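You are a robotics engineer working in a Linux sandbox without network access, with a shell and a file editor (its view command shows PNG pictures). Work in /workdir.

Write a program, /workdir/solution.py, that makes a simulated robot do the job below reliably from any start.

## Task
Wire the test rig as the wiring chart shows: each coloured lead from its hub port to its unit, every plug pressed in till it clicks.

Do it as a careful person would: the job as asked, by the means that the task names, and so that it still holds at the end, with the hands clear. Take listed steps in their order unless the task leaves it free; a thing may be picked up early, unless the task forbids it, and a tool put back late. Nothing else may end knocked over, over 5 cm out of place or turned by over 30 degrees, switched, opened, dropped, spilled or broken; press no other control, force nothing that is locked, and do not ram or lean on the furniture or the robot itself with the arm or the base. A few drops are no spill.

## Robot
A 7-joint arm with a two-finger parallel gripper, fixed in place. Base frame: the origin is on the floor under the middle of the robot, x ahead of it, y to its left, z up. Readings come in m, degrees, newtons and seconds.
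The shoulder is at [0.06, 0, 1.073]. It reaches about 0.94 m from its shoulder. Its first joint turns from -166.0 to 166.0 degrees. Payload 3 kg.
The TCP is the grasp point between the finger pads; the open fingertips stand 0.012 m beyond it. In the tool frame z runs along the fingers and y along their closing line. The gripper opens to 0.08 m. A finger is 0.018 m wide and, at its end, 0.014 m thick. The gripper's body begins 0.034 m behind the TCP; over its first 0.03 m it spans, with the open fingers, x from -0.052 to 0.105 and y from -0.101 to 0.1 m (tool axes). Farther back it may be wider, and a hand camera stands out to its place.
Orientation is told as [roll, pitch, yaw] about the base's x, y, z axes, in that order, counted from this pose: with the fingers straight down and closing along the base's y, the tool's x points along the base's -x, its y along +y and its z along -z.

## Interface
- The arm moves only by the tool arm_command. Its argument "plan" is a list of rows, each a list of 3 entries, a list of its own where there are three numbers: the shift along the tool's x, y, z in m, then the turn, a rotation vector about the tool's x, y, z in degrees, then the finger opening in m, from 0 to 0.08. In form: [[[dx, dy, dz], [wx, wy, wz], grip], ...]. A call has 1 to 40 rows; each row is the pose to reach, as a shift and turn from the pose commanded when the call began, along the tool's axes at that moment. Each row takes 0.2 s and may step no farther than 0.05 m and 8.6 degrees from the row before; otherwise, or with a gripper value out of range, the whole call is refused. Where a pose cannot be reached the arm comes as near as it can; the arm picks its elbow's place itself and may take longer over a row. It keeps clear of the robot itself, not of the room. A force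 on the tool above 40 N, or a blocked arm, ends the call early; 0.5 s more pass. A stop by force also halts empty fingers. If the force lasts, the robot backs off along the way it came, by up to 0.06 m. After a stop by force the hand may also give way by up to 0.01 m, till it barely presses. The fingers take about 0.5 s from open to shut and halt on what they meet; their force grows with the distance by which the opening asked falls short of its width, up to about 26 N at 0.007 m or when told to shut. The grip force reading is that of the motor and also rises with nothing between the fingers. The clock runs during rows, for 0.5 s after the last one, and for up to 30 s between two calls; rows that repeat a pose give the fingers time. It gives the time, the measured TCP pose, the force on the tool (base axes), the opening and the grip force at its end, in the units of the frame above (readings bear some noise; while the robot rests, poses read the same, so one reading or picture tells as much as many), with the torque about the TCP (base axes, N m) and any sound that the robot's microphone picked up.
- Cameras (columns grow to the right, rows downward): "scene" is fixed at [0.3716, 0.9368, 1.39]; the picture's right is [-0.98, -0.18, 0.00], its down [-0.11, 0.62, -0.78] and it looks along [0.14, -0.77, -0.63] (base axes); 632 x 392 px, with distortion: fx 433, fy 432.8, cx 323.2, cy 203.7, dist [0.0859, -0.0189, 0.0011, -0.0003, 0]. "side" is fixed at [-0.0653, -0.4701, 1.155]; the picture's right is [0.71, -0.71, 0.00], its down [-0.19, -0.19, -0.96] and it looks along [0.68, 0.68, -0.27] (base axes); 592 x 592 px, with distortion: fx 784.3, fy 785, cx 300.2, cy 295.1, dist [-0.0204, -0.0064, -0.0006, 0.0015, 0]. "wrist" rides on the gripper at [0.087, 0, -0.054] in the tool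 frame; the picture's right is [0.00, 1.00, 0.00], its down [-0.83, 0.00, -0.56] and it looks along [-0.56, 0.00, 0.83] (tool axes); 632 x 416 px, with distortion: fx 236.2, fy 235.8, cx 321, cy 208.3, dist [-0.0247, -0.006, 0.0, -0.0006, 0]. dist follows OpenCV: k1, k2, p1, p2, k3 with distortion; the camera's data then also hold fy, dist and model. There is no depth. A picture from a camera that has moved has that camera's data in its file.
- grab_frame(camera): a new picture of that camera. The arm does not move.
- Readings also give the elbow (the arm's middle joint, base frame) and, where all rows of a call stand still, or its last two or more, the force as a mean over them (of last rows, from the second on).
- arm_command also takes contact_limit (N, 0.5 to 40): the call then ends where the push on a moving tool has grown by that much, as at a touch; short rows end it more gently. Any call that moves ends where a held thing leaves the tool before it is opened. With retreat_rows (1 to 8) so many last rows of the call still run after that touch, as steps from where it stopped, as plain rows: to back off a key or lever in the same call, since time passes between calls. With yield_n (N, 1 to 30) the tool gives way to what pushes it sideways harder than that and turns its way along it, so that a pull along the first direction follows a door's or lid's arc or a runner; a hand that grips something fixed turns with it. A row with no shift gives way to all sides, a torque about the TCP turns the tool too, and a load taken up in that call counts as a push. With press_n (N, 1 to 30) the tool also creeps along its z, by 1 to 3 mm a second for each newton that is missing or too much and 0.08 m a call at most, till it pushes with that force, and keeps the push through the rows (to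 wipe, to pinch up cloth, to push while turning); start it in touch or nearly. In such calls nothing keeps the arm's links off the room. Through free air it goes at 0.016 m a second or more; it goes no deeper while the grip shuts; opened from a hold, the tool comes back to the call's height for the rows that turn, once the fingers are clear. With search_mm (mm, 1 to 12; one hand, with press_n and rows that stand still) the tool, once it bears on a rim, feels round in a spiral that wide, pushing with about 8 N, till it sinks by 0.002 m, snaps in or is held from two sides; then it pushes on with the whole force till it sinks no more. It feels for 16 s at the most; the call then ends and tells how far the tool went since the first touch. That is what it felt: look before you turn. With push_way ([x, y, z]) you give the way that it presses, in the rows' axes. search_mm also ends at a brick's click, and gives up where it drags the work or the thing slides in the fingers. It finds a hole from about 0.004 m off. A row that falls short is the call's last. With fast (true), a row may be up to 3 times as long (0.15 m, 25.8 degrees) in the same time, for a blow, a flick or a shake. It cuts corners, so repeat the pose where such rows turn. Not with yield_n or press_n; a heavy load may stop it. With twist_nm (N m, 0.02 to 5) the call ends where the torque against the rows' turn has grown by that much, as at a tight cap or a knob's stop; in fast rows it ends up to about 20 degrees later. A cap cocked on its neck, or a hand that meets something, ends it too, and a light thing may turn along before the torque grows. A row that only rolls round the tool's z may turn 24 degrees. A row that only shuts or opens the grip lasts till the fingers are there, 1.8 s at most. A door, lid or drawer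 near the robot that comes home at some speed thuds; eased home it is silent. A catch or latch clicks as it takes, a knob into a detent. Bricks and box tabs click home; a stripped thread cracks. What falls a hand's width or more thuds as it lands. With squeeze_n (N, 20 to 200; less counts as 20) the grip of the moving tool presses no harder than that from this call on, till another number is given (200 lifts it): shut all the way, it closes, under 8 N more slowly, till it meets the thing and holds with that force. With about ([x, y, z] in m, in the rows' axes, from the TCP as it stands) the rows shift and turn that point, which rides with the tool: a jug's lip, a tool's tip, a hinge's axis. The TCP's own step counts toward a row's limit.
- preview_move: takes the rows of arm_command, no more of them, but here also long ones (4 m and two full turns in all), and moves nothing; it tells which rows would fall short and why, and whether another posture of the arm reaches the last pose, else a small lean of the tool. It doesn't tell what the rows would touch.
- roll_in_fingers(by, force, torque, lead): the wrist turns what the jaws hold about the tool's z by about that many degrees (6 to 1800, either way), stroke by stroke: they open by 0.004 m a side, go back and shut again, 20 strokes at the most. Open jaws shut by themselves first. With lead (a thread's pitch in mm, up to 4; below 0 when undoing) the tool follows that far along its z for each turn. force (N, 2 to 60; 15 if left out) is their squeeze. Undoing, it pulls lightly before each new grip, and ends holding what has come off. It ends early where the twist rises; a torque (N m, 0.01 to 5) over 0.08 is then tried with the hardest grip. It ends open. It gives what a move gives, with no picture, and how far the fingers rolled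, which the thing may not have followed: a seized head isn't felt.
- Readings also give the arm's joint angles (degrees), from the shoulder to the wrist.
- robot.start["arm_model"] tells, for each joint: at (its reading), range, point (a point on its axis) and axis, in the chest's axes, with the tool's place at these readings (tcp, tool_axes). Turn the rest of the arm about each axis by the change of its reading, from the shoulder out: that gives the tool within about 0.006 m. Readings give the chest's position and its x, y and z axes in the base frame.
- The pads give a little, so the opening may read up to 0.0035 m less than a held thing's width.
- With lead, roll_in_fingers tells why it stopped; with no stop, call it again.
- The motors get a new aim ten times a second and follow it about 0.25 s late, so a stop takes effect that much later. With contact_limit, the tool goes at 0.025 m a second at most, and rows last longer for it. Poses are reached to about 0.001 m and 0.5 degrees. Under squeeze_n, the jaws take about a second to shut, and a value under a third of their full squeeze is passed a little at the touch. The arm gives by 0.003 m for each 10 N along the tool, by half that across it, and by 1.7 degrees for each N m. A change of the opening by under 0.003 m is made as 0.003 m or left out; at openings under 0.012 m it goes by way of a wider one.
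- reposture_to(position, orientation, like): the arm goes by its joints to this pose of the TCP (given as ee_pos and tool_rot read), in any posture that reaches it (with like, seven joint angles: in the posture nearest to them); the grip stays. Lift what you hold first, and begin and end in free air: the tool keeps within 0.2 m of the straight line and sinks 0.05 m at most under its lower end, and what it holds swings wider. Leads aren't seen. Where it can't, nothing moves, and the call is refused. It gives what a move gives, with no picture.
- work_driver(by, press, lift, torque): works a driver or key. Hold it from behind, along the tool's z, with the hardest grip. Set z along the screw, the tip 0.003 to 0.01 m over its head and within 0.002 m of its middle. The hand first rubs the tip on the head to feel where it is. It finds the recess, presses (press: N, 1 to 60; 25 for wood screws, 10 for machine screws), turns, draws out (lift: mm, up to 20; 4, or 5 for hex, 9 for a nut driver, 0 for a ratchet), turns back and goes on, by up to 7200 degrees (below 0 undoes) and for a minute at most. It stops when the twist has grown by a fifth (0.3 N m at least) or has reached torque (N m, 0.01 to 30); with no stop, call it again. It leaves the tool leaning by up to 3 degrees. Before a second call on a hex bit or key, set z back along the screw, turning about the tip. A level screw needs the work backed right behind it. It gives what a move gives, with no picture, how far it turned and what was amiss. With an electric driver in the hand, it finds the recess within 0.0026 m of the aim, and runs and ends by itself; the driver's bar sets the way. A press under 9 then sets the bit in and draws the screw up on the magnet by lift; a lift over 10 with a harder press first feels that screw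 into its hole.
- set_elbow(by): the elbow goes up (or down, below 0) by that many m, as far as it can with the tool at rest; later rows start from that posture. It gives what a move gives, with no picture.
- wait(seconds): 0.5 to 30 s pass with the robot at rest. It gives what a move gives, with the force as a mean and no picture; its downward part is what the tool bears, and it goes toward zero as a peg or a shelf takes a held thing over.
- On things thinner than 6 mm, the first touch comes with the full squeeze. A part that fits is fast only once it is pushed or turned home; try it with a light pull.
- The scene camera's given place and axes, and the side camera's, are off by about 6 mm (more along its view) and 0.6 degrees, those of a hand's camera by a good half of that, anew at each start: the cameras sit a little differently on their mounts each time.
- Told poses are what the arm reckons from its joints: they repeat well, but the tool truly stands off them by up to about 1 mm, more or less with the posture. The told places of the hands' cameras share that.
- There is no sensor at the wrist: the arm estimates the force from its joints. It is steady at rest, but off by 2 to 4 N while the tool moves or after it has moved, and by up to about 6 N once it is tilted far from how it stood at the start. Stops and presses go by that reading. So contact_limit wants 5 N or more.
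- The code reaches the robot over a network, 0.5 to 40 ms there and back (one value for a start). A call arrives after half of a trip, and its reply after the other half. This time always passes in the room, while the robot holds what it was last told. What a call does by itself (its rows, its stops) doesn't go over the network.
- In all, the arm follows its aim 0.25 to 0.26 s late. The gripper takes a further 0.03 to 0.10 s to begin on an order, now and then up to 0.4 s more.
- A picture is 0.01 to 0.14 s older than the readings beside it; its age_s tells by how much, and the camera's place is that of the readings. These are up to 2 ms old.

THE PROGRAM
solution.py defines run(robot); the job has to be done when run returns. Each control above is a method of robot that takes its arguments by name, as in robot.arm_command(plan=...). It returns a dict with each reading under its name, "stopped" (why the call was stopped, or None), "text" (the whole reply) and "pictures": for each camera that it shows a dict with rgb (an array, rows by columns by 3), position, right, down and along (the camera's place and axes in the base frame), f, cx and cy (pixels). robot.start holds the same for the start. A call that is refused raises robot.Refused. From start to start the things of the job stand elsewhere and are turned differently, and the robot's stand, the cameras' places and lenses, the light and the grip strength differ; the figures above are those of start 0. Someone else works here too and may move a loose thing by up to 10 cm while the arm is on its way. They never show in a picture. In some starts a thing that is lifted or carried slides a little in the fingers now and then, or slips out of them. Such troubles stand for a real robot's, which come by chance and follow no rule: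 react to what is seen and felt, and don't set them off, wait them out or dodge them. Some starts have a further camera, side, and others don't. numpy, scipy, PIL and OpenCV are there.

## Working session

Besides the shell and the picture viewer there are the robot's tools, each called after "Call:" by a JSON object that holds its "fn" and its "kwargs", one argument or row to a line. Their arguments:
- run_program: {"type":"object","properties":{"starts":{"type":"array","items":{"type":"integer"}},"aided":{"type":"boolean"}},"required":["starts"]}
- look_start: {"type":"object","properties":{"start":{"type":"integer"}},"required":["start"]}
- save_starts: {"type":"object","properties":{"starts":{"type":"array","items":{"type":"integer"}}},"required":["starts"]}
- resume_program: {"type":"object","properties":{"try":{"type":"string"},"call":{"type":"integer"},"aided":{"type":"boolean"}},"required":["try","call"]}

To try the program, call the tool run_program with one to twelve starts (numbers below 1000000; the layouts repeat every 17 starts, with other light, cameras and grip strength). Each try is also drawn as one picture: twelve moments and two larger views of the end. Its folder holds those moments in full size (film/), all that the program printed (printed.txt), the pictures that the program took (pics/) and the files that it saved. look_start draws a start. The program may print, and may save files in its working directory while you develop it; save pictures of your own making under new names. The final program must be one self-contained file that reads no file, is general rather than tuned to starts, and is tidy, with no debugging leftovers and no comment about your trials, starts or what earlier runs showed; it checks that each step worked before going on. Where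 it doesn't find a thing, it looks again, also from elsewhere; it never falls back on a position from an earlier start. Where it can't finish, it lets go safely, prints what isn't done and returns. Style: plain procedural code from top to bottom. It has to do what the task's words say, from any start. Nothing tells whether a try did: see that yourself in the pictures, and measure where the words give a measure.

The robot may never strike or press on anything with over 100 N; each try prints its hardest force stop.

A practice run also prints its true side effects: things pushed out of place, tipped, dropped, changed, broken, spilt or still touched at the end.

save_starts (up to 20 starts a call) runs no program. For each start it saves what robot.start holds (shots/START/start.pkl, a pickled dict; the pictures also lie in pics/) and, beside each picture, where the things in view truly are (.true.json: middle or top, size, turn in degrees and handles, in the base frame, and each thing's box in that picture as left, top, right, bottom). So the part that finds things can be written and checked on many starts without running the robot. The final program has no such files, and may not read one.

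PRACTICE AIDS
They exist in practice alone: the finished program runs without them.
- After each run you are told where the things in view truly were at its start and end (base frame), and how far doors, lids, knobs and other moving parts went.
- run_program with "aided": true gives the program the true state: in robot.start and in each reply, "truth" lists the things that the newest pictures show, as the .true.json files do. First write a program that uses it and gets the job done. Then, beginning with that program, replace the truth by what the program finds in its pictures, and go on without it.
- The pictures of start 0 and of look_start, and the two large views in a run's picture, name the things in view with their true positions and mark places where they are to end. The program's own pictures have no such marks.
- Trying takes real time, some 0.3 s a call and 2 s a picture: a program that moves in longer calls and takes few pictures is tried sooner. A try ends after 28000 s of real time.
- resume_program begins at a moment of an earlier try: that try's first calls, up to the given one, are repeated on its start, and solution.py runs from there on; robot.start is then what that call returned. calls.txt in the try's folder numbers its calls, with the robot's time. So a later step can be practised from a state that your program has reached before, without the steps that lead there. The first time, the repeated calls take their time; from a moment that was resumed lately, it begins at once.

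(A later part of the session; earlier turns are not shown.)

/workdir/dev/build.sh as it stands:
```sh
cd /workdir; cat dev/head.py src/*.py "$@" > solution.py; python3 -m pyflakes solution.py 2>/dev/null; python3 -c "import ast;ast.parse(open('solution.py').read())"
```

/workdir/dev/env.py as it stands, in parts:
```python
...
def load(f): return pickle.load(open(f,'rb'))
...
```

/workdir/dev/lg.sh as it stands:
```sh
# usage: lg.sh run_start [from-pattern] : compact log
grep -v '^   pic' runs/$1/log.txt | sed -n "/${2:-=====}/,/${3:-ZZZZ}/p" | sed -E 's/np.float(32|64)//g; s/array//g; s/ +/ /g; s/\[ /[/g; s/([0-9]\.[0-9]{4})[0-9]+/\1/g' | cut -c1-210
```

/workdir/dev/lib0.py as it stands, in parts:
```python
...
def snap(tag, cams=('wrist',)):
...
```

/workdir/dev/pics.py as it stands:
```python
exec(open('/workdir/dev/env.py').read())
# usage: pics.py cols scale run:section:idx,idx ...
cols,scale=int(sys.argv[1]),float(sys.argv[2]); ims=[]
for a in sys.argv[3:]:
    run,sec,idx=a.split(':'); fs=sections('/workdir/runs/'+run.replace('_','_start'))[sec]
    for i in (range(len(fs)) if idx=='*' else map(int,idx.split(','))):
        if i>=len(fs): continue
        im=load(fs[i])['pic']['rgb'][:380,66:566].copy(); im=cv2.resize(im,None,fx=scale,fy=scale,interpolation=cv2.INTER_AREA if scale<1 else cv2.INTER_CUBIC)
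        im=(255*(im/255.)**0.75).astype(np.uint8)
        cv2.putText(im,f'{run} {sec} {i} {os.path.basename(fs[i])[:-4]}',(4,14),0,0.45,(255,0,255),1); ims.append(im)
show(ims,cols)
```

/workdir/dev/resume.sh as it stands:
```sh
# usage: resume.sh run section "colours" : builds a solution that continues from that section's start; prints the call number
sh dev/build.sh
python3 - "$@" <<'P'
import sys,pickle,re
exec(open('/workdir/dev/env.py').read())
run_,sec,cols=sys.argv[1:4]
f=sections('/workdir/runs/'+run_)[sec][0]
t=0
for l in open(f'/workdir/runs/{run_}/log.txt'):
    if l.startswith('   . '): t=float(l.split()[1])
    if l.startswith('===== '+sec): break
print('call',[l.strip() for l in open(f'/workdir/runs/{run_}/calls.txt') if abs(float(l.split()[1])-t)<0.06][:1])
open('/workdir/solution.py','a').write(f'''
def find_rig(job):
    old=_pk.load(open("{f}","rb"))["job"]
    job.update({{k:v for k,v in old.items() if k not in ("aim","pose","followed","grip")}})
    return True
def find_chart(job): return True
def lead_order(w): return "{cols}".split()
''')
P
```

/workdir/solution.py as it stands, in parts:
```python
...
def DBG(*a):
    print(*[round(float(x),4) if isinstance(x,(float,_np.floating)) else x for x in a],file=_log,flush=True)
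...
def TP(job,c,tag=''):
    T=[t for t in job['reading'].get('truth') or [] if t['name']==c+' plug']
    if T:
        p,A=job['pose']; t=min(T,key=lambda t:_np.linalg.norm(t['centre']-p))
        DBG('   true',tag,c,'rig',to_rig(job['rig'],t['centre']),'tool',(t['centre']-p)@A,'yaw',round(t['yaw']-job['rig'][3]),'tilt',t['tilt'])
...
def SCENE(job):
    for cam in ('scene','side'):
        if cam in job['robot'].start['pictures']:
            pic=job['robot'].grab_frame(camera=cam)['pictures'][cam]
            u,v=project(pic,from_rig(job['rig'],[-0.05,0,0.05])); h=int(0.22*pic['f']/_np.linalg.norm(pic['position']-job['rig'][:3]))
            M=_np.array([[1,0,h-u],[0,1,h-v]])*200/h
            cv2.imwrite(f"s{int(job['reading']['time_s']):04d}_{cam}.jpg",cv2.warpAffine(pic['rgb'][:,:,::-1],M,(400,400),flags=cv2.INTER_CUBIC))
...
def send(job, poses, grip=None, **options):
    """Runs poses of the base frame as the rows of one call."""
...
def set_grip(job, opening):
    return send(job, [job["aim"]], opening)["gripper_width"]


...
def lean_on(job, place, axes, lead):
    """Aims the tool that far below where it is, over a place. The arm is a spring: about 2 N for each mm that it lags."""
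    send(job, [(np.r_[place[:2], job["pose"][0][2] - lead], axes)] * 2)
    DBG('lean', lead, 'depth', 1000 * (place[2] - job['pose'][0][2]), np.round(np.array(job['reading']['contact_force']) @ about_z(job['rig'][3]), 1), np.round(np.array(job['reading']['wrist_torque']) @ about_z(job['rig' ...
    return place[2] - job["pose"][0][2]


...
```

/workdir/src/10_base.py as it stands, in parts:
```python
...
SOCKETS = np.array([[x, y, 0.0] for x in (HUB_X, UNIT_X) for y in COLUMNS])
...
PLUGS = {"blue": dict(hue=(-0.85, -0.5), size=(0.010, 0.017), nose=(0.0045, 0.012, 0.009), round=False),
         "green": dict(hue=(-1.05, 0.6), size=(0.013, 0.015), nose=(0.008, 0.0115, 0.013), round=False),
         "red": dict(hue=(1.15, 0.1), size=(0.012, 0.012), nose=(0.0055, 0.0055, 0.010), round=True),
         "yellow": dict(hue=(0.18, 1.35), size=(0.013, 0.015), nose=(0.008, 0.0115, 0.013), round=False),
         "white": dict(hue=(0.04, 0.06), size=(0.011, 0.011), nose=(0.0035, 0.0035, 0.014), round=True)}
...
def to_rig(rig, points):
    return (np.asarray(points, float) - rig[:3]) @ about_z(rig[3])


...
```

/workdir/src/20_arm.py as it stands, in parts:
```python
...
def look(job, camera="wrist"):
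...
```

```bash
cd /workdir && cat > dev/odd.sh <<'EOF'
# only the attempts that were not plain
python3 dev/sm.py $(cd runs; ls -d $1*) | sed -E 's/ !doubts \{\} end [0-9.]+//; s/!elbow //g' | grep -vE '^ *[0-9]+ [a-z0-9_]+ +(nograsp |TRK! )*look[0-9.]+ (NF@[0-9]+ )*r\S+ c\S+ (side. a[0-9]+ \|\S+ (w[0-7] )?f\S+ in\(\S+\) (R )?<snap[0-9]+>( R)?|sideNone a[0-9]+( NF@[0-9]+)?)$' | cut -c1-220
EOF
sh dev/odd.sh 024
```

```text
# 024_start101
  13 blue7_13   look0.38 r0.0 c1.3 side1 a44 |0/28 w3 f-3.1 f-0.1 in(-1,0) <snap12>
 291 red0_291   look0.91 NF@305 r0.63 c0.5 side1 a45 |0/28 w8 f1.8 in(0,0) R <snap18> R
 497 white3_497 look0.96 r0.6 c0.9 side1 a54 |0/28 w1 f0.6 in(0,0) <snap13> !doubts {9: 0.04} end 542.4
# 024_start109
 230 red6_230   look0.68 NF@253 NF@254 !blocked look0.61 NF@281 r0.0 c1.3 side1 a45 |0/28 w2 f0.3 in(0,0) <snap15>
# 024_start111
  12 blue7_12   look0.30 r0.0 c1.3 side1 a44 |0/28 w4 f-3.5 f-0.4 in(0,0) <snap15> R
 173 green2_173 look0.86 r0.7 c3.6 side0 a44 |-90/28 w6 f1.5 NF@259
 262 green2_262 look0.85 r0.68 c3.6 side0 a45 |-90/28 w17 NF@295
 395 red0_395   look0.83 r0.46 c0.5 side1 a44 |0/28 w5 f2.3 w10 f0.0 in(0,0) R <snap24> R
 622 white3_622 look0.95 r-0.11 c0.3 side1 a49 |0/28 w1 f0.6 in(0,0) <snap16> !doubts {5: 0.01, 8: -0.04} end 668.0
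# 024_start112
 291 red0_291   look0.84 r0.75 c0.5 side1 a45 |0/28 w10 f2.9 w11 f-0.3 in(0,0) R R R R <snap20>
 559 white3_559 look0.98 r-0.37 c0.4 side1 a39 |0/28 w2 f-0.5 in(0,0) <snap13> !doubts {2: 0.04} end 606.8
# 024_start113
  68 blue4_68   look0.68 r-0.16 c0.7 sideNone a49 |0/28 NF@91 w14 w0 f0.6 in(0,0) <snap12>
 174 green2_174 look0.81 r0.48 c4.7 side1 a40 |0/28 w9 f-0.8 in(0,0) R R <snap18> R
 280 red0_280   look0.62 r0.3 c0.3 side1 a45 |0/28 w9 f2.0 in(0,0) R R <snap19> R
 327 yellow8_327 look0.92 r0.0 c1.2 side1 a45 |0/28 w17 f-0.8 in(0,-1) R R R R R R R R w41 f7.9
 501 yellow1_501 !again look0.80 r0.69 c5.2 sideNone a45 NF@530
 572 white9_572 look0.97 r0.0 c1.3 side1 a45 |30/28 w1 f-0.2 w1 f0.2 in(0,0) <snap13> R
 693 white3_693 look0.65 r-0.26 c0.4 side1 a44 |0/28 w2 f0.8 in(0,0) <snap13> R !doubts {7: 0.05} end 738.6
# 024_start114
  71 blue4_71   look0.80 r0.24 c1.8 side1 a49 |0/28 NF@95 w17 w8 f-0.4 in(0,0) <snap26> R
 488 white3_488 look0.77 r0.3 c0.1 side1 a45 |0/28 w0 f0.5 in(0,0) <snap8> !doubts {2: 0.11} end 531.4
# 024_start115
  14 blue7_14   look0.69 r-0.0 c1.4 side1 a44 |0/28 w0 f-1.9 f-1.8 in(0,0) <snap15>
  73 blue4_73   look0.80 r-0.22 c1.5 side1 a50 |0/28 w8 f-0.5 in(0,0) <snap18> R
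 319 yellow8_319 look0.78 NF@343 r0.0 c1.3 side1 a44 |0/28 w13 f0.5 w11 f0.0 NF@476
 539 yellow1_539 !again look0.74 NF@557 NF@559 !blocked !again look0.70 NF@581 NF@583 !blocked !again look0.71 NF@603 NF@605 !blocked !again !drag 0.03 90 NF@626 NF@635 !again nograsp !again nograsp !drag 0.03 None !drag
 725 yellow1_725 !again nograsp !again nograsp !drag 0.03 265 !grip_seated 8 (0, 28) <pop@1201> |0/28 w1 f-0.2 in(0,0) <snap12>
1244 yellow1_1244 !again nograsp !grip_seated 8 (0, 28) <pop@1621> |0/28 w1 f-1.9 f-2.0 w2 f0.0 in(0,0) <snap12>
1710 yellow1_1710 look0.48 r0.0 c4.2 side1 a84 |0/28 t52 w14 f-2.1 w13 f-0.1 in(-1,0) R R R <snap24> R
1867 white3_1867 look0.94 NF@1879 NF@1881 NF@1882 !blocked look0.97 NF@1897 NF@1899 !blocked look0.94 NF@1913 NF@1914 !blocked !drag 0.03 77 !again look0.89 r0.67 c0.3 side1 a49 |0/28 w1 f0.1 in(0,0) <snap15> R !doubts {
# 024_start116
 230 red6_230   look0.60 r0.0 c1.2 side1 a45 |0/28 w1 f-0.1 in(0,0) R R <snap14> R
# 024_start126
  71 blue4_71   look0.87 r0.42 c2.0 side1 a44 |0/28 NF@94 w9 w6 f-1.3 in(0,1) <snap16> R
# 024_start134
  89 blue4_89   look0.83 r0.07 c0.1 side1 a44 |0/28 w19 w19 w19
 138 blue4_138  look0.80 r0.19 c0.6 side1 a44 |0/28 w17 w17 w17
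 286 green2_286 look0.93 NF@298 NF@299 NF@301 !blocked look0.92 NF@316 NF@317 NF@318 !blocked look0.92 NF@333 NF@335 !blocked !drag 0.03 4 look0.90 r0.71 c3.8 side0 a44 |-90/28 w5 f-0.2 in(0,0) <snap16> R
 407 red6_407   <pop@408> NF@408 NF@409 TRK! look0.44 r-0.0 c1.1 side1 a45 |0/28 w0 f-0.0 in(0,0) <snap15> !doubts {2: 0.79} !grip_seated 2 (0, 28)
 524 yellow8_524 look0.78 r0.0 c1.1 side1 a44 |0/28 w3 f-4.4 f-1.2 in(0,0) <snap16>
 624 white9_624 look0.96 r0.0 c1.1 side1 a44 |-45/28 w1 f-0.5 in(0,0) R R R R R R R R w2 f7.6 NF@731
 733 white9_733 nograsp nograsp !drag 0.03 196 NF@748 NF@752 !again look0.65 NF@781 r-0.0 c6.1 side1 a104 |30/28 t87 w60 f8.3
 842 white9_842 look0.85 r0.53 c3.9 side1 a75 |30/28 t42 w0 f-1.2 in(0,0) <snap10>
 914 white3_914 TRK! TRK! !grip_seated 9 (-25, 28) <pop@1150> |-25/28 w6 f-9.6 f-9.2 NF@1198
1266 white3_1266 TRK! TRK! !grip_seated 9 (-25, 28) <pop@1508> |-25/28 w1 f-0.2 in(0,0) <snap13>
1553 white3_1553 !again nograsp !again nograsp !drag 0.03 161 nograsp nograsp !drag 0.03 112 look0.75 r-0.52 c6.0 side1 a104 |0/28 t82 w55 f8.4
1678 white3_1678 look0.90 nograsp look0.77 r-0.34 c5.4 side1 a89 |0/28 t46 w4 f2.1 w3 f0.1 in(0,0) <snap16> !doubts {}
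1749 green2_1749 nograsp nograsp !drag 0.03 None !drag 0.07 298 look0.82 !blocked look0.76 r0.69 c3.5 sideNone a54 NF@1846
1848 green2_1848 look0.84 r0.25 c1.4 side1 a40 |0/28 w8 f-7.8 NF@1882
1885 green2_1885 nograsp TRK! nograsp !drag 0.03 10 NF@2124 look0.41 TRK! !grip_seated 5 (0, 12) <pop@2326> |0/12 w0 f-1.7 in(0,0) <snap16> R
2379 green2_2379 nograsp nograsp !drag 0.03 43 NF@2430 nograsp !drag 0.03 437 NF@2462 nograsp !drag 0.03 None !drag 0.07 247 NF@2494 nograsp !drag 0.03 None !drag 0.07 233 nograsp !grip_seated 5 (0, 12) <pop@2553> |0/12 
2607 green2_2607 !again nograsp !again nograsp !drag 0.03 None !drag 0.07 269 look0.40 r-0.0 c3.7 sideNone a70 |0/28 t43 w0 f0.4 in(0,0) <snap14>
# 024_start138
 207 red6_207   look0.64 r0.0 c1.2 side1 a44 NF@230
 418 yellow1_418 look0.84 r0.37 c1.4 side0 a45 |90/28 w11 f-8.2 NF@458
 461 yellow1_461 look0.85 look0.84 look0.84 !drag 0.03 2 look0.84 r-0.57 c2.8 side1 a45 |0/28 w0 f-0.6 in(0,0) <snap9>
 617 white3_617 look0.84 r-0.08 c0.6 side1 a50 |0/28 w1 f0.3 in(0,0) <snap16> !doubts {9: -0.1} end 662.2
# 024_start141
 195 green2_195 look0.88 r0.47 c5.0 side1 a45 |0/28 w5 f-2.2 w4 f0.0 in(0,0) <snap21> R
 346 yellow8_346 look0.84 NF@370 NF@372 r0.0 c1.2 side1 a45 NF@383 NF@390
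 452 yellow1_452 !again look0.71 r-0.02 c3.8 sideNone a59
```

```bash
cd /workdir && sh dev/lg.sh 024_start116 red6_230 "red0_" | sed -n '/^felt/,$p' | grep -vE '^(fit|track)' | cut -c1-150 | sed -E 's/ q \[[^]]*\]//' ; cat > dev/zs.py <<'EOF'
exec(open('/workdir/dev/env.py').read())
# heights of seated plugs at the end: deviation from the usual
rows=[];names=[]
for r in sorted(sum([glob.glob(f'/workdir/runs/{a}*') for a in sys.argv[1:]],[])):
    fs=sorted(glob.glob(r+'/k*_run.pkl'))
    if not fs: continue
    d=load(fs[-1]); rig=d['job']['rig']; z=np.full(10,np.nan)
    for t in d['truth'] or []:
        if t['name'].endswith('plug'):
            p=to_rig(rig,t['centre']); z[np.linalg.norm(SOCKETS[:,:2]-p[:2],axis=1).argmin()]=t['centre'][2]*1000-800
    rows.append(z);names.append(os.path.basename(r))
rows=np.array(rows); med=np.nanmedian(rows,0); print('usual',med)
for n,z in zip(names,rows):
    if np.nanmax(np.abs(z-med))>0.8: print(n,np.round(z-med,1))
EOF
python3 dev/zs.py 018 019 024
```

```text
felt -0.1116
 . 279.2 [0.0059 0.0403 0.0358] [0.1, -28.0, 6.9] F [-0.5 1.7 -0.4] w 0.0113 26.1 
 . 280.1 [0.0188 0.0516 0.0362] [0.1, -28.1, 6.9] F [-1.6 -0.3 -1. ] w 0.0113 26.4 
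 . 281.0 [0.0186 0.0515 0.033 ] [0.1, -28.1, 6.9] F [-2.8 -1.7 3.8] w 0.0113 26.4 
lean 0.005 depth 0.8 [-2.8 -1.7 3.8] [-0.02 0. 0.46] set()
 . 281.9 [0.0185 0.0515 0.0315] [0.1, -28.2, 6.9] F [-2.7 -1.6 6.1] w 0.0113 26.1 
lean 0.005 depth 2.3 [-2.7 -1.6 6.1] [-0.04 0.02 0.45] set()
 . 282.9 [0.0184 0.0515 0.0313] [0.1, -28.3, 6.8] F [-3.8 -2.4 9.2] w 0.0113 25.8 
lean 0.006 depth 2.5 [-3.8 -2.4 9.2] [-0.08 0.04 0.45] set()
ENTERED 0 0
 . 283.8 [0.0183 0.0511 0.0295] [0.1, -28.3, 6.8] F [-3.2 -1.8 10.4] w 0.0113 26.6 
lean 0.008 depth 4.3 [-3.2 -1.8 10.4] [-0.09 0.11 0.4 ] set()
 . 284.6 [0.0186 0.0514 0.0289] [0.1, -28.3, 6.8] F [-4.2 -2.6 12.9] w 0.0113 25.1 
lean 0.008 depth 4.9 [-4.2 -2.6 12.9] [-0.09 0.12 0.41] set()
 . 285.6 [0.0185 0.0514 0.0286] [0.3, -28.5, 6.7] F [-2.7 -1.8 13.9] w 0.0113 25.6 
lean 0.0092 depth 5.2 [-2.7 -1.8 13.9] [-0.09 0.05 0.41] set()
 . 287.9 [0.0187 0.0515 0.027 ] [0.2, -28.3, 6.6] F [-2. -1.3 10.6] w 0.0113 25.5 
 true rocked red rig [0.0267 0.0506 0.0162] tool [-0.0019 -0.0009 0.0133] yaw -90 tilt 0
 . 288.8 [0.0187 0.0515 0.027 ] [0.2, -28.4, 6.5] F [-2.7 -1.5 13.5] w 0.0113 25.8 
lean 0.0092 depth 6.8 [-2.7 -1.5 13.5] [0.03 -0.23 0.27] set()
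 . 291.1 [0.0189 0.0514 0.0265] [0.2, -28.4, 6.7] F [-3.2 -0.7 12.1] w 0.0113 26.2 
 true rocked red rig [0.0267 0.0506 0.0152] tool [-0.0015 -0.0009 0.0136] yaw -90 tilt 0
 . 292.0 [0.0189 0.0515 0.0264] [0.2, -28.4, 6.7] F [-4.3 -1.5 14.6] w 0.0113 26.6 
lean 0.0104 depth 7.4 [-4.3 -1.5 14.6] [0.16 -0.25 0.22] set()
 . 294.3 [0.0185 0.0518 0.0254] [0.1, -28.8, 6.7] F [-4.1 -1.2 13.8] w 0.0113 26.1 snap
 true rocked red rig [0.0267 0.0506 0.0152] tool [-0.0022 -0.0012 0.0128] yaw -91 tilt 1
 . 295.2 [0.0187 0.0513 0.0264] [0.0, -28.5, 6.8] F [2. 2.9 0. ] w 0.0113 26.2 
lean 0 depth 7.4 [2. 2.9 0. ] [0. -0.22 0.21] {'snap'}
 true pressed red rig [0.0267 0.0506 0.0162] tool [-0.0021 -0.0006 0.0128] yaw -91 tilt 1
 . 296.3 [0.0178 0.0513 0.0253] [-0.2, -28.0, 6.9] F [0.6 2.1 0.3] w 0.0243 0.0 
 . 298.0 [-0.0152 0.0515 0.0993] [-0.1, -28.0, 6.9] F [-0.8 -0.1 -1.1] w 0.0243 0.1 
===== red0_298
usual [7. 5. 5. 4. 7. 5. 6. 7. 5. 4.]
018_start10 [0. 0. 0. 0. 1. 0. 1. 0. 0. 0.]
018_start11 [ 0.  0.  0.  0.  0.  0.  0.  0. -1.  0.]
018_start16 [0. 0. 0. 0. 0. 0. 1. 0. 0. 0.]
018_start21 [0. 0. 0. 0. 1. 0. 0. 0. 0. 0.]
018_start34 [ 0.  0.  0.  0.  0.  0.  0.  0. -1.  0.]
018_start9 [ 0.  0.  0.  0.  0.  0.  2.  0. -1.  0.]
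019_start52 [ 0.  0.  0.  0.  1. -1.  1.  0.  0.  0.]
019_start53 [0. 0. 0. 0. 1. 0. 0. 0. 0. 0.]
019_start54 [0. 0. 0. 0. 1. 0. 0. 0. 0. 0.]
019_start57 [ 0.  0.  0.  0.  1. -1.  0.  0. -1.  0.]
019_start64 [ 0.  0.  0.  1.  0. -1.  0.  0.  0.  0.]
019_start65 [ 0. -1.  0.  0.  1.  0.  1.  0.  0.  0.]
019_start66 [ 0.  0.  0.  0.  1. -1.  1.  0.  0.  0.]
024_start101 [ 0.  0.  0.  0.  0.  0.  0.  0. -1.  0.]
024_start109 [0. 0. 0. 0. 1. 0. 0. 0. 0. 0.]
024_start111 [0. 2. 0. 0. 0. 0. 0. 0. 0. 0.]
024_start113 [0. 0. 0. 0. 1. 0. 0. 0. 0. 0.]
024_start114 [0. 0. 0. 0. 1. 0. 0. 1. 0. 0.]
024_start116 [0. 0. 0. 0. 0. 0. 3. 0. 0. 0.]
024_start134 [ 0.  1. -1.  0.  1. -1.  0.  0.  0.  0.]
024_start138 [0. 0. 0. 0. 1. 0. 0. 0. 0. 0.]
024_start141 [0. 0. 0. 0. 1. 0. 0. 0. 0. 0.]
```

```bash
cd /workdir && python3 dev/sm.py 024_start111 | grep yellow1; S=$(python3 dev/sm.py 024_start111 | grep yellow1 | tail -1 | awk '{print $2}'); sh dev/lg.sh 024_start111 $S "white9_" | sed -n '/^felt/,$p' | grep -vE '^(fit|track)' | cut -c1-150 | sed -E 's/ q \[[^]]*\]//'
```

```text
 511 yellow1_511 look0.78 r0.31 c1.2 side1 a44 |0/28 w1 f-0.0 in(0,0) R <snap17>
felt -0.0257
 . 540.3 [-0.0955 0.0521 0.0363] [-0.1, -27.6, 11.1] F [-0.5 1. 1.3] w 0.0144 30.0 
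 . 541.2 [-0.0807 0.0516 0.0362] [-0.1, -27.6, 11.1] F [-2.6 -0.2 1.1] w 0.0144 30.1 
 . 542.1 [-0.0803 0.0516 0.0323] [-0.1, -27.7, 11.1] F [-3. 1. 4.3] w 0.0144 29.7 
lean 0.005 depth 2.1 [-3. 1. 4.3] [-0.21 -0.34 -0.09] set()
 . 543.0 [-0.0804 0.0519 0.0306] [0.0, -27.7, 11.1] F [-4.4 0.6 8.4] w 0.0144 29.8 
lean 0.005 depth 3.8 [-4.4 0.6 8.4] [-0.13 -0.35 0.03] set()
ENTERED 0 0
 . 544.0 [-0.0803 0.052 0.0272] [0.0, -27.8, 11.0] F [-2.3 -2.1 9.9] w 0.0144 30.1 
lean 0.008 depth 7.2 [-2.3 -2.1 9.9] [-0.01 -0.27 0.06] set()
 . 544.9 [-0.0803 0.052 0.0263] [0.2, -27.9, 11.0] F [-2.7 -1. 13.9] w 0.0144 30.0 
lean 0.008 depth 8.1 [-2.7 -1. 13.9] [-0.05 -0.21 0.05] set()
 . 545.8 [-0.0804 0.0521 0.0258] [0.2, -27.9, 11.0] F [-3.6 -0.7 16.7] w 0.0144 30.2 
lean 0.0092 depth 8.6 [-3.6 -0.7 16.7] [0.01 -0.24 -0.07] set()
 . 548.1 [-0.0804 0.052 0.0241] [0.1, -28.1, 11.0] F [-4.1 -1.6 14.7] w 0.0144 30.2 
 true rocked yellow rig [-0.0784 0.0523 0.0145] tool [0.0028 0.0002 0.0094] yaw 90 tilt 1
 . 549.0 [-0.0806 0.0519 0.023 ] [0.1, -28.2, 10.9] F [-3.7 -1.7 17.3] w 0.0144 29.4 snap
lean 0.0092 depth 11.4 [-3.7 -1.7 17.3] [-0.02 -0.07 -0.01] {'snap'}
 . 549.9 [-0.0806 0.052 0.0231] [0.0, -28.1, 11.0] F [0.5 2.6 0.6] w 0.0144 29.4 
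lean 0 depth 11.3 [0.5 2.6 0.6] [-0.01 -0.22 -0.08] {'snap'}
 true pressed yellow rig [-0.0794 0.0525 0.0135] tool [0.0035 0.0005 0.009 ] yaw 90 tilt 1
 . 550.9 [-0.0813 0.0515 0.0238] [-0.4, -27.8, 11.2] F [-0.4 1.2 1.9] w 0.0265 0.1 
 . 552.6 [-0.1137 0.0518 0.0976] [-0.4, -27.9, 11.2] F [-0.1 0.5 0.4] w 0.0265 0.0 
===== white9_552
```

```bash
cd /workdir && cat > dev/depths.py <<'EOF'
exec(open('/workdir/dev/env.py').read())
import re,collections
D=collections.defaultdict(list)
for r in sorted(sum([glob.glob(f'/workdir/runs/{a}*') for a in sys.argv[1:]],[])):
    top=load(sorted(glob.glob(r+'/k*.pkl'))[-1])['job']['rig'][2]
    for l in open(r+'/log.txt'):
        w=l.split()
        if w and w[0]=='lean': d=float(w[3])
        if w[:2]==['true','pressed']:
            z=float(re.search(r'rig \[([^\]]*)\]',l).group(1).split()[2])+top
            D[w[2],round(z*1000)].append(round(d-1000*PLUGS[w[2]]['nose'][2],1))
for k in sorted(D): print(k,len(D[k]),np.percentile(D[k],[0,10,50,90,100]))
EOF
python3 dev/depths.py 018 019 024
```

```text
('blue', 806) 18 [-0.3  -0.13  0.05  0.13  0.2 ]
('blue', 807) 46 [-0.9  -0.5  -0.2   0.05  0.7 ]
('green', 804) 20 [-0.2 -0.2  0.   0.2  0.3]
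('green', 805) 47 [-1.   -0.44 -0.1   0.34  4.1 ]
('red', 806) 44 [-1.  -0.9 -0.6 -0.4 -0.1]
('red', 807) 18 [-1.7  -1.3  -0.9  -0.77 -0.6 ]
('red', 808) 1 [-2.2 -2.2 -2.2 -2.2 -2.2]
('red', 809) 1 [-2.6 -2.6 -2.6 -2.6 -2.6]
('white', 804) 65 [-0.6  -0.46 -0.3   0.26  1.4 ]
('white', 805) 1 [-0.7 -0.7 -0.7 -0.7 -0.7]
('yellow', 804) 12 [-0.2  -0.18  0.05  0.1   0.1 ]
('yellow', 805) 54 [-0.7  -0.3  -0.1   0.27  4.5 ]
('yellow', 806) 1 [-1.7 -1.7 -1.7 -1.7 -1.7]
```

```bash
cd /workdir && sh dev/lg.sh 024_start134 green2_286 "red0_" | sed -n '/true pressed green/,$p' | grep -vE '^(fit)' | cut -c1-190 | head -22; ls runs/024_start134/film; python3 dev/pics.py 4 0.8 024_134:green2_286:0,2,11,13,14,15 024_134:red6_407:0,1
```

```text
 true pressed green rig [-0.0787 -0.0022 0.0135] tool [-0.0017 0.0001 0.0122] yaw 90 tilt 4
 . 405.5 [-0.0788 0.005 0.0236] [0.0, -27.5, -119.0] F [-0.1 -0.9 1.6] w 0.0241 0.1 q [32, 65, 23, 53, -27, 92, -187] 
 . 407.1 [-0.0796 0.026 0.0786] [0.1, -27.9, -119.0] F [-1.4 -2.5 -0.4] w 0.0241 0.1 q [40, 73, 17, 28, -22, 106, -193] 
===== red6_407
 . 408.6 [-0.0802 0.0243 0.1236] [0.2, -27.8, -118.9] F [-3.5 -0. 0.7] w 0.0799 0.0 q [41, 71, 16, 25, -22, 111, -194] pop
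NOT FOLLOWED None []
 . 409.6 [-0.0805 0.0234 0.124 ] [0.0, -28.0, -118.8] F [-2. -0.4 0.6] w 0.0799 0.1 q [41, 72, 15, 23, -21, 111, -194] 
NOT FOLLOWED None []
 . 414.9 [-0.1599 -0.2162 0.312 ] [0.0, 0.0, 42.6] F [-2.1 0.1 0.2] w 0.0799 0.1 q [35, -18, 7, 133, 2, 64, -2] 
 . 417.1 [0.11 -0.1903 0.2513] [0.1, 17.9, 5.0] F [-1.7 -1.4 1.6] w 0.0799 0.0 q [22, 23, -6, 87, 6, 86, 10] 
track failed
track 22 [0.7053 1.9221 -1.2834]
track 23 [-0.0079 -0.0266 0.0098]
 . 423.3 [0.1483 -0.2324 0.123 ] [0.2, 10.1, -31.3] F [-2.2 -1.1 2.3] w 0.0799 0.1 q [22, 19, -8, 115, 12, 52, 37] 
 . 425.0 [0.2593 -0.1469 0.1247] [0.2, 10.1, -31.3] F [-3.3 0.9 0.9] w 0.0799 0.0 q [18, 43, -7, 75, 13, 68, 38] 
track 5 [0.5642 0.6293 -0.0809]
plug red [0.2113 -0.19 -0.0322] [-0.51 0.86 -0. ] roll -0.0 cost 1.1 err [-0.1 0.2 -0.7] 0 0
plug red [0.249 -0.168 -0.0319] [-0.51 0.86 -0. ] roll -0.0 cost 1.1 err [-0.5 -0.6 -0.4] 0 0
 . 431.1 [0.2277 -0.2183 0.0343] [0.1, 44.8, -90.8] F [-3.3 0.4 2.2] w 0.0227 0.0 q [7, 38, -5, 103, 63, 55, 47] 
 . 432.6 [0.2281 -0.218 0.0086] [0.1, 44.7, -90.8] F [-2.6 -1.3 2.8] w 0.0227 0.0 q [7, 41, -4, 102, 64, 54, 45] 
last look [0.4362] [-0.7891 -1.1429 -0.0505] tool z [-0.3582 0.6085 -0.7082] y [0.8617 0.5074 0.0001]
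plug red [0.2113 -0.1896 -0.0322] [-0.51 0.86 -0. ] roll -0.0 cost 1.1 err [0. 0.6 -0.7] 0 0
00_0s.png
01_69s.png
02_120s.png
03_236s.png
04_456s.png
05_692s.png
06_854s.png
07_1174s.png
08_1612s.png
09_2093s.png
10_2321s.png
11_2698s.png
```

View /workdir/v/a.png

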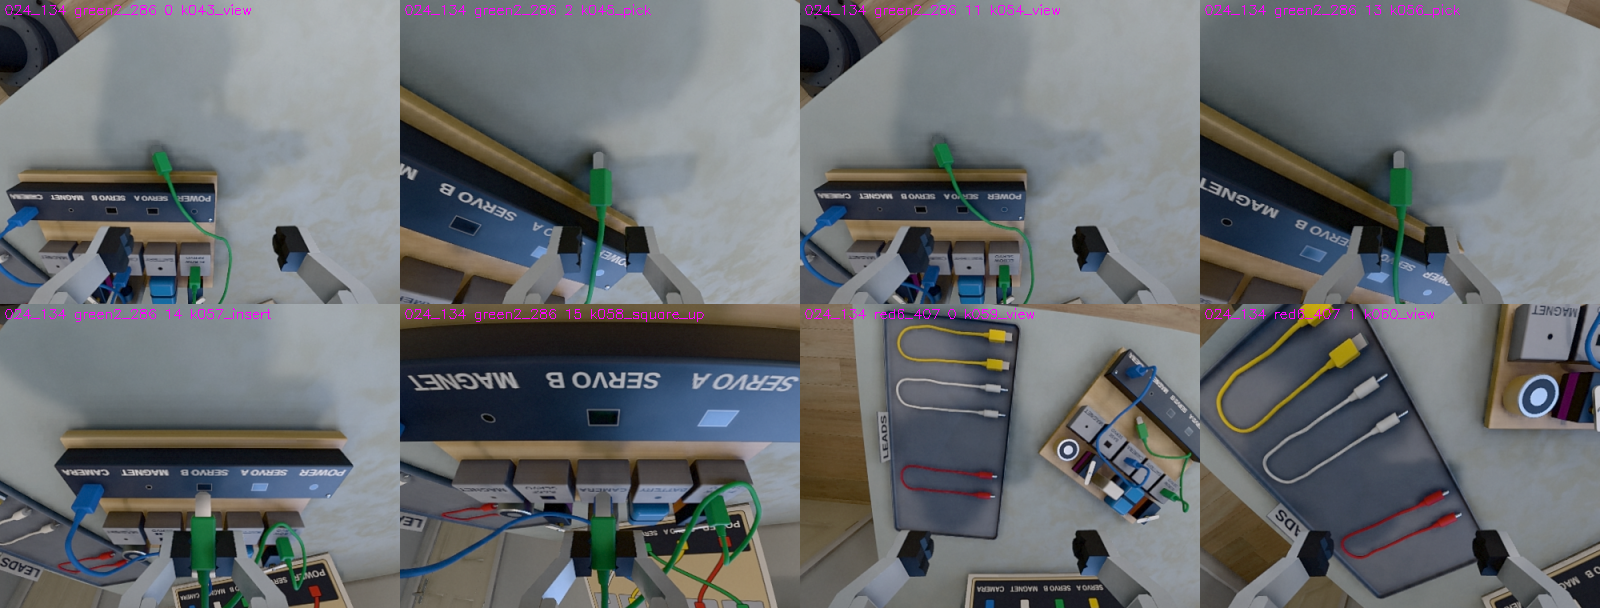

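```bash
cd /workdir && sh dev/lg.sh 024_start134 green2_286 "red6_" | grep -vE '^(fit)' | sed -E 's/ q \[[^]]*\]//; s/the force on the tool.*//' | cut -c1-150 | sed -n '5,18p'; grep -E "^calib|^\{" runs/024_start134/log.txt | cut -c1-250; grep -E "^calib|^\{" runs/019_start66/log.txt | cut -c1-250; sh dev/lg.sh 024_start134 blue4_89 "blue4_138" | sed -n '/^held/,$p' | sed -E 's/ q \[[^]]*\]//' | cut -c1-150 | head -16; awk '$2>403 && $2<408' runs/024_start134/calls.txt
```

```text
plug green [-0.1342 0.0634 -0.0224] [-0.66 -0.42 -0.62] roll 0.66 cost 4.4 err [0.3 0.2 -1.9] 1 -2
 . 294.7 [-0.1249 0.0588 0.0564] [11.4, 5.9, 13.4] F [-2. 0. 2.] w 0.0238 0.2 
 . 296.2 [-0.1256 0.0588 0.0317] [11.4, 5.9, 13.3] F [-1.6 0.2 2.7] w 0.0238 0.0 
last look [0.9309] [-0.2272 -0.0964 -0.1784] tool z [-0.2034 0.0828 -0.9756] y [-0.6476 0.736 0.1974]
plug green [-0.1343 0.0635 -0.0223] [-0.65 -0.41 -0.64] roll 0.65 cost 4.4 err [0.2 0.3 -1.8] -1 -3
 . 298.8 [-0.1336 0.0617 -0.0032] [10.9, 4.9, 13.3] F [-2. -1.5 0.8] w 0.0238 0.0 
NOT FOLLOWED stopped in row 5: 
 . 299.9 [-0.1333 0.0614 -0.0029] [10.8, 4.7, 13.1] F [-2. -1.3 0.6] w 0.0238 0.1 
NOT FOLLOWED stopped in row 3: 
 . 301.2 [-0.1336 0.0614 -0.0034] [10.7, 4.7, 13.0] F [-4.3 -2.6 2.9] w 0.0238 0.0 
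NOT FOLLOWED stopped in row 4: 
! blocked
 . 303.0 [-0.1196 0.0555 0.0772] [10.8, 4.7, 13.1] F [-1.1 -1.4 -0.6] w 0.0238 0.0 
 . 305.2 [-0.1466 0.1144 0.124 ] [0.1, 9.9, -29.1] F [-1.8 -0.1 1.3] w 0.0799 0.0 
calibrate [30, 28, 29] [4, 4, 4] [  0.0002  -0.0031  -0.0021  -0.0007   0.0069   0.0034   0.648    0.4125   0.7915 -24.5805] rms 0.4519
{'blue': (7, 4), 'green': (5, 2), 'red': (6, 0), 'yellow': (8, 1), 'white': (9, 3)} [  0.648    0.4125   0.7915 -24.5805] [0.9618 0.3528 0.7915 4.7358]
calibrate [30, 28, 29] [4, 4, 4] [ -0.0012   0.002   -0.0005  -0.0022   0.0011   0.0038   0.6474   0.4119   0.7911 -24.3884] rms 0.5723
{'blue': (7, 4), 'green': (5, 2), 'red': (6, 0), 'yellow': (8, 1), 'white': (9, 3)} [  0.6474   0.4119   0.7911 -24.3884] [0.9601 0.3506 0.7911 4.1345]
held {'colour': 'blue', 'side': 1, 'pivot': ([0.0002, 0. , 0.0028]), 'angle': (44.8949), 'length': (0.0277)}
 true picked blue rig [-0.1492 -0.0402 -0.0275] tool [0.0047 -0.0003 0.0059] yaw 95 tilt 53
 . 104.7 [-0.1145 -0.103 0.0802] [-0.2, -9.8, -24.3] F [-1.5 1.4 1.5] w 0.0166 38.1 
track 20 [0.9963 0.5926 0.0833]
stance 0 28
 . 106.5 [-0.0381 -0.1031 0.0507] [-0.3, -27.8, -24.1] F [-0.7 0.4 1.5] w 0.0166 37.7 
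track 13 [-0.1303 0.0594 0.038 ]
 true carried blue rig [-0.0385 -0.1044 0.0435] tool [0.0037 -0.0012 0.0062] yaw 89 tilt 19
 . 108.3 [-0.0389 -0.1039 0.0195] [-0.4, -27.8, -24.1] F [-0.2 -0.8 1.4] w 0.0166 38.0 
 . 109.0 [-0.0389 -0.1039 0.0196] [-0.3, -27.7, -24.1] F [-0.3 -0.8 1.4] w 0.0166 38.3 
 . 111.3 [-0.0542 -0.1052 0.0244] [-0.2, -28.3, -24.5] F [12.5 3.3 0.5] w 0.0166 38.0 
 . 112.0 [-0.0542 -0.1053 0.0243] [-0.2, -28.3, -24.5] F [12.4 3.2 0.2] w 0.0166 38.6 
 true wiped blue rig [-0.0542 -0.106 0.0175] tool [0.0032 -0.0007 0.006 ] yaw 89 tilt 19
 . 113.3 [-0.0582 -0.1037 0.0416] [-0.4, -27.7, -24.1] F [1. -0.8 1. ] w 0.0166 38.3 
 . 114.2 [-0.039 -0.1037 0.0507] [-0.3, -27.7, -24.1] F [-2.4 0.4 0.8] w 0.0166 37.1 
track 17 [-2.0288 0.2613 -0.6639]
280 403.2 s arm_command
281 404.1 s arm_command
282 405.5 s arm_command
283 407.1 s arm_command
```

```bash
cd /workdir && awk '$2>106 && $2<109.5' runs/024_start134/calls.txt; sh dev/resume.sh 024_start134 blue4_89 blue >/dev/null; cat >> solution.py <<'EOF'
def find_chart(job):
    job['grip']=0
    for d in (-7,-7,-10,-9,-8,-12,-5,-3,0,3,5,7,-15,-7):
        w=job['reading']['gripper_width']; t=job['reading']['time_s']
        set_grip(job,w+d*1e-4); r=job['reading']
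        a=(r['gripper_width'],r['grasp_force'],round(r['time_s']-t,1),[l for l in r['text'].split('\n') if l.split(':')[0] not in r])
        r=send(job,[job['aim']]*3)
        print(d,w,a,r['gripper_width'],r['grasp_force'])
        set_grip(job,0)
    return False
EOF
```

```text
74 106.5 s arm_command
75 106.5 s grab_frame
76 108.3 s arm_command
77 109.0 s arm_command
```

Call:
{"fn": "resume_program", "kwargs": {
  "try": "024_start134",
  "call": 76,
  "aided": true
}}

```text
start 134: the program ran to its end; ended at 160 s after 42 calls; force stops 0; side effects: rig blue lead a is still touched; rig blue lead is still touched; picture: runs/025_start134/film.png
truly, at the start (base frame, m): red lead middle [0.708, 0.067, 0.757]; red plug middle [0.732, 0.167, 0.76], turned 179.0 degrees; red plug middle [0.688, 0.167, 0.76], turned 179.0 degrees; yellow lead middle [0.462, 0.071, 0.757]; yellow plug middle [0.486, 0.172, 0.76], turned 179.0 degrees; yellow plug middle [0.442, 0.173, 0.76], turned 179.0 degrees; green lead middle [0.79, 0.066, 0.757]; green plug middle [0.814, 0.167, 0.76], turned 179.0 degrees; green plug middle [0.77, 0.168, 0.76], turned 179.0 degrees; white lead middle [0.544, 0.069, 0.757]; white plug middle [0.568, 0.172, 0.76], turned 179.0 degrees; white plug middle [0.524, 0.172, 0.76], turned 179.0 degrees; blue lead middle [0.626, 0.068, 0.757]; blue plug middle [0.65, 0.168, 0.759], turned 179.0 degrees; blue plug middle [0.606, 0.168, 0.759], turned 179.0 degrees
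truly, at the end (base frame, m): red lead middle [0.708, 0.067, 0.757]; red plug middle [0.732, 0.167, 0.76], turned 179.0 degrees; red plug middle [0.688, 0.167, 0.76], turned 179.0 degrees; yellow lead middle [0.463, 0.071, 0.757]; yellow plug middle [0.486, 0.172, 0.76], turned 179.0 degrees; yellow plug middle [0.442, 0.173, 0.76], turned 179.0 degrees; green lead middle [0.791, 0.066, 0.757]; green plug middle [0.814, 0.167, 0.76], turned 179.0 degrees; green plug middle [0.77, 0.168, 0.76], turned 179.0 degrees; white lead middle [0.545, 0.069, 0.757]; white plug middle [0.568, 0.172, 0.76], turned 179.0 degrees; white plug middle [0.524, 0.172, 0.76], turned 179.0 degrees; blue lead middle [0.658, 0.349, 0.83]; blue plug middle [0.556, 0.337, 0.79], turned 65.0 degrees; blue plug middle [0.672, 0.401, 0.806], turned -114.0 degrees; test rig middle [0.647, 0.413, 0.785], turned -114.0 degrees
-7 0.0166 (0.0166, 38.2, 0.7, []) 0.0166 38.1
-7 0.0166 (0.0166, 37.3, 0.7, []) 0.0166 37.9
-10 0.0166 (0.0169, 5.9, 1.2, []) 0.0169 4.9
-9 0.0166 (0.0169, 5.4, 1.3, []) 0.0169 5.8
-8 0.0166 (0.0169, 6.1, 1.2, []) 0.0169 5.9
-12 0.0166 (0.0169, 5.4, 1.2, []) 0.0169 5.9
-5 0.0166 (0.0166, 37.6, 0.8, []) 0.0166 38.1
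-3 0.0166 (0.0166, 0.1, 1.2, []) 0.0166 0.1
0 0.004 (0.005, 5.4, 1.2, []) 0.005 5.3
3 0.005 (0.005, 5.3, 0.7, []) 0.005 5.8
5 0.005 (0.0061, 0.0, 1.2, []) 0.0061 0.1
7 0.004 (0.005, 3.3, 1.2, []) 0.005 3.5
-15 0.004 (0.0047, 9.6, 1.2, []) 0.0047 9.8
-7 0.004 (0.0047, 6.5, 1.2, []) 0.0047 6.6
Nothing is wired: the rig or its chart was not found.
```

```bash
cd /workdir && for s in 113 114; do sh dev/lg.sh 024_start$s blue4_ "green5" | sed -n '/true carried/,/true wiped/p' | head -7 | cut -c1-200; done; python3 - <<'EOF'
import glob,re,collections,numpy as np
D=collections.defaultdict(list)
for r in glob.glob('/workdir/runs/01[89]*')+glob.glob('/workdir/runs/024*'):
    L=open(r+'/log.txt').read().split('\n')
    for i,l in enumerate(L):
        if 'true carried' in l:
            g=[re.search(r' w (\S+) (\S+)',x) for x in L[i+1:i+3]]
            if all(g): D[l.split()[2],float(g[0][1])].append((float(g[1][1]),float(g[1][2])/float(g[0][2])))
for k in sorted(D):
    a=np.array(D[k])
    if len(a)>2: print(k,len(a),np.median(a[:,0]),np.round(np.percentile(a[:,1],[0,50,100]),2))
EOF
```

```text
 true carried blue rig [-0.0407 -0.1043 0.0447] tool [0.0047 -0.0002 0.0042] yaw 101 tilt 23
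 . 88.0 [-0.0361 -0.1042 0.0208] [-0.1, -27.8, 4.9] F [0.3 0.3 -0.5] w 0.0175 42.1 q [49, 40, -21, 115, -9, 2, 40] 
 . 89.3 [-0.0361 -0.1043 0.0207] [-0.1, -27.8, 4.9] F [0.3 0.2 -0.5] w 0.0184 8.7 q [49, 40, -21, 115, -9, 2, 40] 
 . 91.8 [-0.0545 -0.1042 0.026 ] [0.3, -28.7, 4.6] F [2.8 0.7 -1.5] w 0.0165 42.0 q [53, 38, -24, 119, -9, 0, 42] 
NOT FOLLOWED stopped in row 9: the held thing left the tool; the commanded pose is now the measured one []
 . 92.5 [-0.0545 -0.1043 0.0258] [0.3, -28.7, 4.6] F [2.8 0.8 -1.5] w 0.0165 41.6 q [53, 38, -24, 119, -9, 0, 42] 
 true wiped blue rig [-0.0547 -0.1041 0.0187] tool [0.0036 0.0002 0.0061] yaw 90 tilt 14
 true carried blue rig [-0.0383 -0.1039 0.0432] tool [0.005 -0.0005 0.0053] yaw 101 tilt 25
 . 91.4 [-0.0356 -0.1044 0.0198] [-0.1, -27.9, -9.5] F [0.8 -0.7 1.3] w 0.0175 42.1 q [64, 34, -36, 131, -22, 0, 68] 
 . 92.7 [-0.0357 -0.1044 0.0197] [-0.1, -27.8, -9.5] F [0.7 -0.6 1.3] w 0.018 10.7 q [64, 34, -36, 131, -22, 0, 68] 
 . 95.3 [-0.0546 -0.1044 0.025 ] [0.2, -28.8, -9.9] F [2.5 0.7 -0.6] w 0.0163 41.9 q [70, 34, -41, 134, -22, -2, 70] 
NOT FOLLOWED stopped in row 9: the held thing left the tool; the commanded pose is now the measured one []
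 . 96.0 [-0.0547 -0.1046 0.025 ] [0.2, -28.7, -9.9] F [2. 0.5 -0.2] w 0.0163 42.3 q [70, 34, -41, 134, -22, -2, 70] 
 true wiped blue rig [-0.0532 -0.1053 0.0162] tool [0.003 -0.0008 0.0084] yaw 89 tilt 17
('blue', 0.0095) 6 0.0099 [0.12 0.14 0.15]
('blue', 0.0161) 3 0.0167 [0.16 0.18 0.18]
('blue', 0.0162) 10 0.0168 [0.15 0.16 0.17]
('blue', 0.0163) 15 0.0169 [0.14 0.16 0.18]
('blue', 0.0164) 10 0.0168 [0.14 0.15 0.26]
('blue', 0.0165) 10 0.017 [0.14 0.15 0.18]
('blue', 0.0166) 10 0.0166 [0.13 0.99 1.01]
('blue', 0.0168) 3 0.0172 [0.15 0.15 0.16]
('green', 0.0125) 3 0.0125 [0.14 0.99 1.  ]
('green', 0.014) 7 0.0148 [0.15 0.16 0.26]
('green', 0.0142) 4 0.0149 [0.14 0.16 0.2 ]
('green', 0.0143) 22 0.0149 [0.14 0.15 0.25]
('green', 0.0144) 23 0.0148 [0.12 0.16 0.22]
('green', 0.0145) 4 0.0149 [0.14 0.15 0.16]
('green', 0.0146) 4 0.01495 [0.14 0.14 0.15]
('red', 0.011) 6 0.0118 [0.15 0.17 0.21]
('red', 0.0111) 3 0.0119 [0.17 0.18 0.27]
('red', 0.0112) 22 0.0118 [0.15 0.16 0.29]
('red', 0.0113) 6 0.011800000000000001 [0.16 0.17 0.22]
('red', 0.0115) 9 0.0119 [0.14 0.18 1.01]
('red', 0.0116) 3 0.0119 [0.14 0.16 0.17]
('red', 0.0118) 6 0.0126 [0.16 0.17 0.19]
('red', 0.012) 4 0.01255 [0.17 0.18 0.19]
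('red', 0.0122) 3 0.0122 [0.14 0.99 1.  ]
('white', 0.01) 3 0.0108 [0.17 0.2  0.21]
('white', 0.0101) 17 0.0108 [0.15 0.17 0.26]
('white', 0.0102) 7 0.0109 [0.14 0.17 0.18]
('white', 0.0103) 10 0.0108 [0.14 0.16 0.25]
('white', 0.0104) 10 0.01085 [0.15 0.16 0.18]
('white', 0.0105) 8 0.01115 [0.15 0.17 0.19]
('white', 0.0106) 5 0.0112 [0.15 0.17 1.02]
('white', 0.0108) 4 0.01155 [0.17 0.18 0.2 ]
('white', 0.0109) 4 0.01155 [0.17 0.19 0.19]
('yellow', 0.0122) 4 0.01295 [0.15 0.16 0.17]
('yellow', 0.014) 3 0.0148 [0.15 0.15 0.18]
('yellow', 0.0142) 4 0.01485 [0.15 0.16 0.17]
('yellow', 0.0143) 30 0.0149 [0.14 0.16 0.24]
('yellow', 0.0144) 22 0.0148 [0.13 0.15 0.22]
('yellow', 0.0145) 4 0.0149 [0.13 0.15 0.16]
('yellow', 0.0146) 9 0.0149 [0.12 0.14 0.17]
```

```bash
cd /workdir && f(){ sh dev/lg.sh $1 $2 "blocked" | sed -n '/^last look/,$p' | sed -E 's/ q \[[^]]*\]//; s/the force on the tool.*//' | cut -c1-150; }; f 024_start109 red6_230; f 024_start115 yellow1_539; f 024_start115 white3_1867; awk '$2>298 && $2<302' runs/024_start134/calls.txt;  sh dev/resume.sh 024_start134 green2_286 blue >/dev/null; cat >> solution.py <<'EOF'
def find_chart(job):
    job['grip']=0.0238
    DBG('=====','x_0'); look(job); SCENE(job); TP(job,'green')
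    for k in range(3):
        lean_on(job,*job['aim'],0.003); look(job); TP(job,'green')
    return False
EOF
```

```text
last look [0.6835] [-0.2622 0.868 0.0438] tool z [0.2971 0.6418 -0.707 ] y [0.9075 -0.4201 -0. ]
plug red [-0.0719 -0.2292 -0.0361] [0.42 0.91 0. ] roll 0.0 cost 1.3 err [0.7 -0.1 -2.9] 0 -1
 . 252.5 [-0.076 -0.2364 -0.0215] [-0.3, 45.2, -132.9] F [0.1 -1.7 -0.3] w 0.0231 0.0 
 . 253.8 [-0.0761 -0.2366 -0.0236] [-0.3, 45.2, -132.9] F [0.5 -0.7 0.7] w 0.0231 0.1 
NOT FOLLOWED stopped in row 3: 
 . 254.9 [-0.0751 -0.2368 -0.0232] [-0.4, 45.2, -132.9] F [0.7 -0.7 1.2] w 0.0231 0.1 
NOT FOLLOWED stopped in row 2: 
! blocked
last look [0.7396] [-0.0263 0.3024 0.1746] tool z [-0.1169 -0.1253 -0.9852] y [-0.9744 0.2062 0.0894]
plug yellow [-0.1395 -0.0517 -0.0229] [-0.23 -0.79 -0.56] roll 0.79 cost 3.4 err [-0.4 0.3 -0. ] 1 -3
 . 556.8 [-0.139 -0.0503 -0.0054] [4.8, 10.5, 107.6] F [-4.4 -1.2 -1. ] w 0.0236 0.0 
 . 557.9 [-0.1386 -0.0501 -0.0073] [4.7, 10.5, 107.6] F [-3. -1.3 0.5] w 0.0232 0.0 
NOT FOLLOWED stopped in row 3: 
 . 559.1 [-0.1383 -0.0502 -0.0071] [4.4, 10.4, 107.5] F [-2.8 -1.7 2.2] w 0.0232 0.0 
NOT FOLLOWED stopped in row 2: 
! blocked
last look [0.9436] [0.1716 0.9104 0.5294] tool z [-0.0216 -0.0164 -0.9996] y [-0.1293 0.9915 -0.0135]
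plug white [-0.1257 -0.1011 -0.0238] [-0.72 -0.11 -0.69] roll 0.68 cost 0.2 err [-0.6 -0.4 -0.4] 0 -26
 . 1879.3 [-0.1227 -0.099 0.0032] [-1.4, 0.6, 36.4] F [-3.2 0.4 2.3] w 0.0217 0.0 
NOT FOLLOWED stopped in row 5: 
 . 1881.1 [-0.1223 -0.0989 -0.0018] [-1.6, 1.3, 36.2] F [-5. 0.6 4.3] w 0.0217 0.0 
NOT FOLLOWED stopped in row 6: 
 . 1882.7 [-0.1224 -0.0991 -0.0031] [-1.8, 1.0, 36.0] F [-4.6 0.7 3.7] w 0.0217 0.1 
NOT FOLLOWED stopped in row 6: 
! blocked
213 298.8 s arm_command
214 299.9 s arm_command
215 301.2 s arm_command
```

Call:
{"fn": "resume_program", "kwargs": {
  "try": "024_start134",
  "call": 213,
  "aided": true
}}

```text
start 134: the program ran to its end; ended at 301 s after 7 calls; force stops 0; side effects: rig green lead a is still touched; rig board is still touched; picture: runs/026_start134/film.png
truly, at the start (base frame, m): red lead middle [0.708, 0.067, 0.757]; red plug middle [0.732, 0.167, 0.76], turned 179.0 degrees; red plug middle [0.688, 0.167, 0.76], turned 179.0 degrees; yellow lead middle [0.462, 0.071, 0.757]; yellow plug middle [0.486, 0.172, 0.76], turned 179.0 degrees; yellow plug middle [0.442, 0.173, 0.76], turned 179.0 degrees; green lead middle [0.79, 0.066, 0.757]; green plug middle [0.814, 0.167, 0.76], turned 179.0 degrees; green plug middle [0.77, 0.168, 0.76], turned 179.0 degrees; white lead middle [0.544, 0.069, 0.757]; white plug middle [0.568, 0.172, 0.76], turned 179.0 degrees; white plug middle [0.524, 0.172, 0.76], turned 179.0 degrees; blue lead middle [0.626, 0.068, 0.757]; blue plug middle [0.65, 0.168, 0.759], turned 179.0 degrees; blue plug middle [0.606, 0.168, 0.759], turned 179.0 degrees
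truly, at the end (base frame, m): red lead middle [0.708, 0.067, 0.757]; red plug middle [0.732, 0.167, 0.76], turned 179.0 degrees; red plug middle [0.688, 0.167, 0.76], turned 179.0 degrees; yellow lead middle [0.463, 0.071, 0.757]; yellow plug middle [0.486, 0.172, 0.76], turned 179.0 degrees; yellow plug middle [0.442, 0.173, 0.76], turned 179.0 degrees; green lead middle [0.69, 0.511, 0.818]; green plug middle [0.551, 0.545, 0.769], turned 152.0 degrees; green plug middle [0.709, 0.495, 0.805], turned -119.0 degrees; white lead middle [0.545, 0.069, 0.757]; white plug middle [0.568, 0.172, 0.76], turned 179.0 degrees; white plug middle [0.524, 0.172, 0.76], turned 179.0 degrees; blue lead middle [0.62, 0.362, 0.832]; blue plug middle [0.658, 0.403, 0.807], turned -118.0 degrees; test rig middle [0.634, 0.417, 0.785], turned -119.0 degrees
Nothing is wired: the rig or its chart was not found.
```

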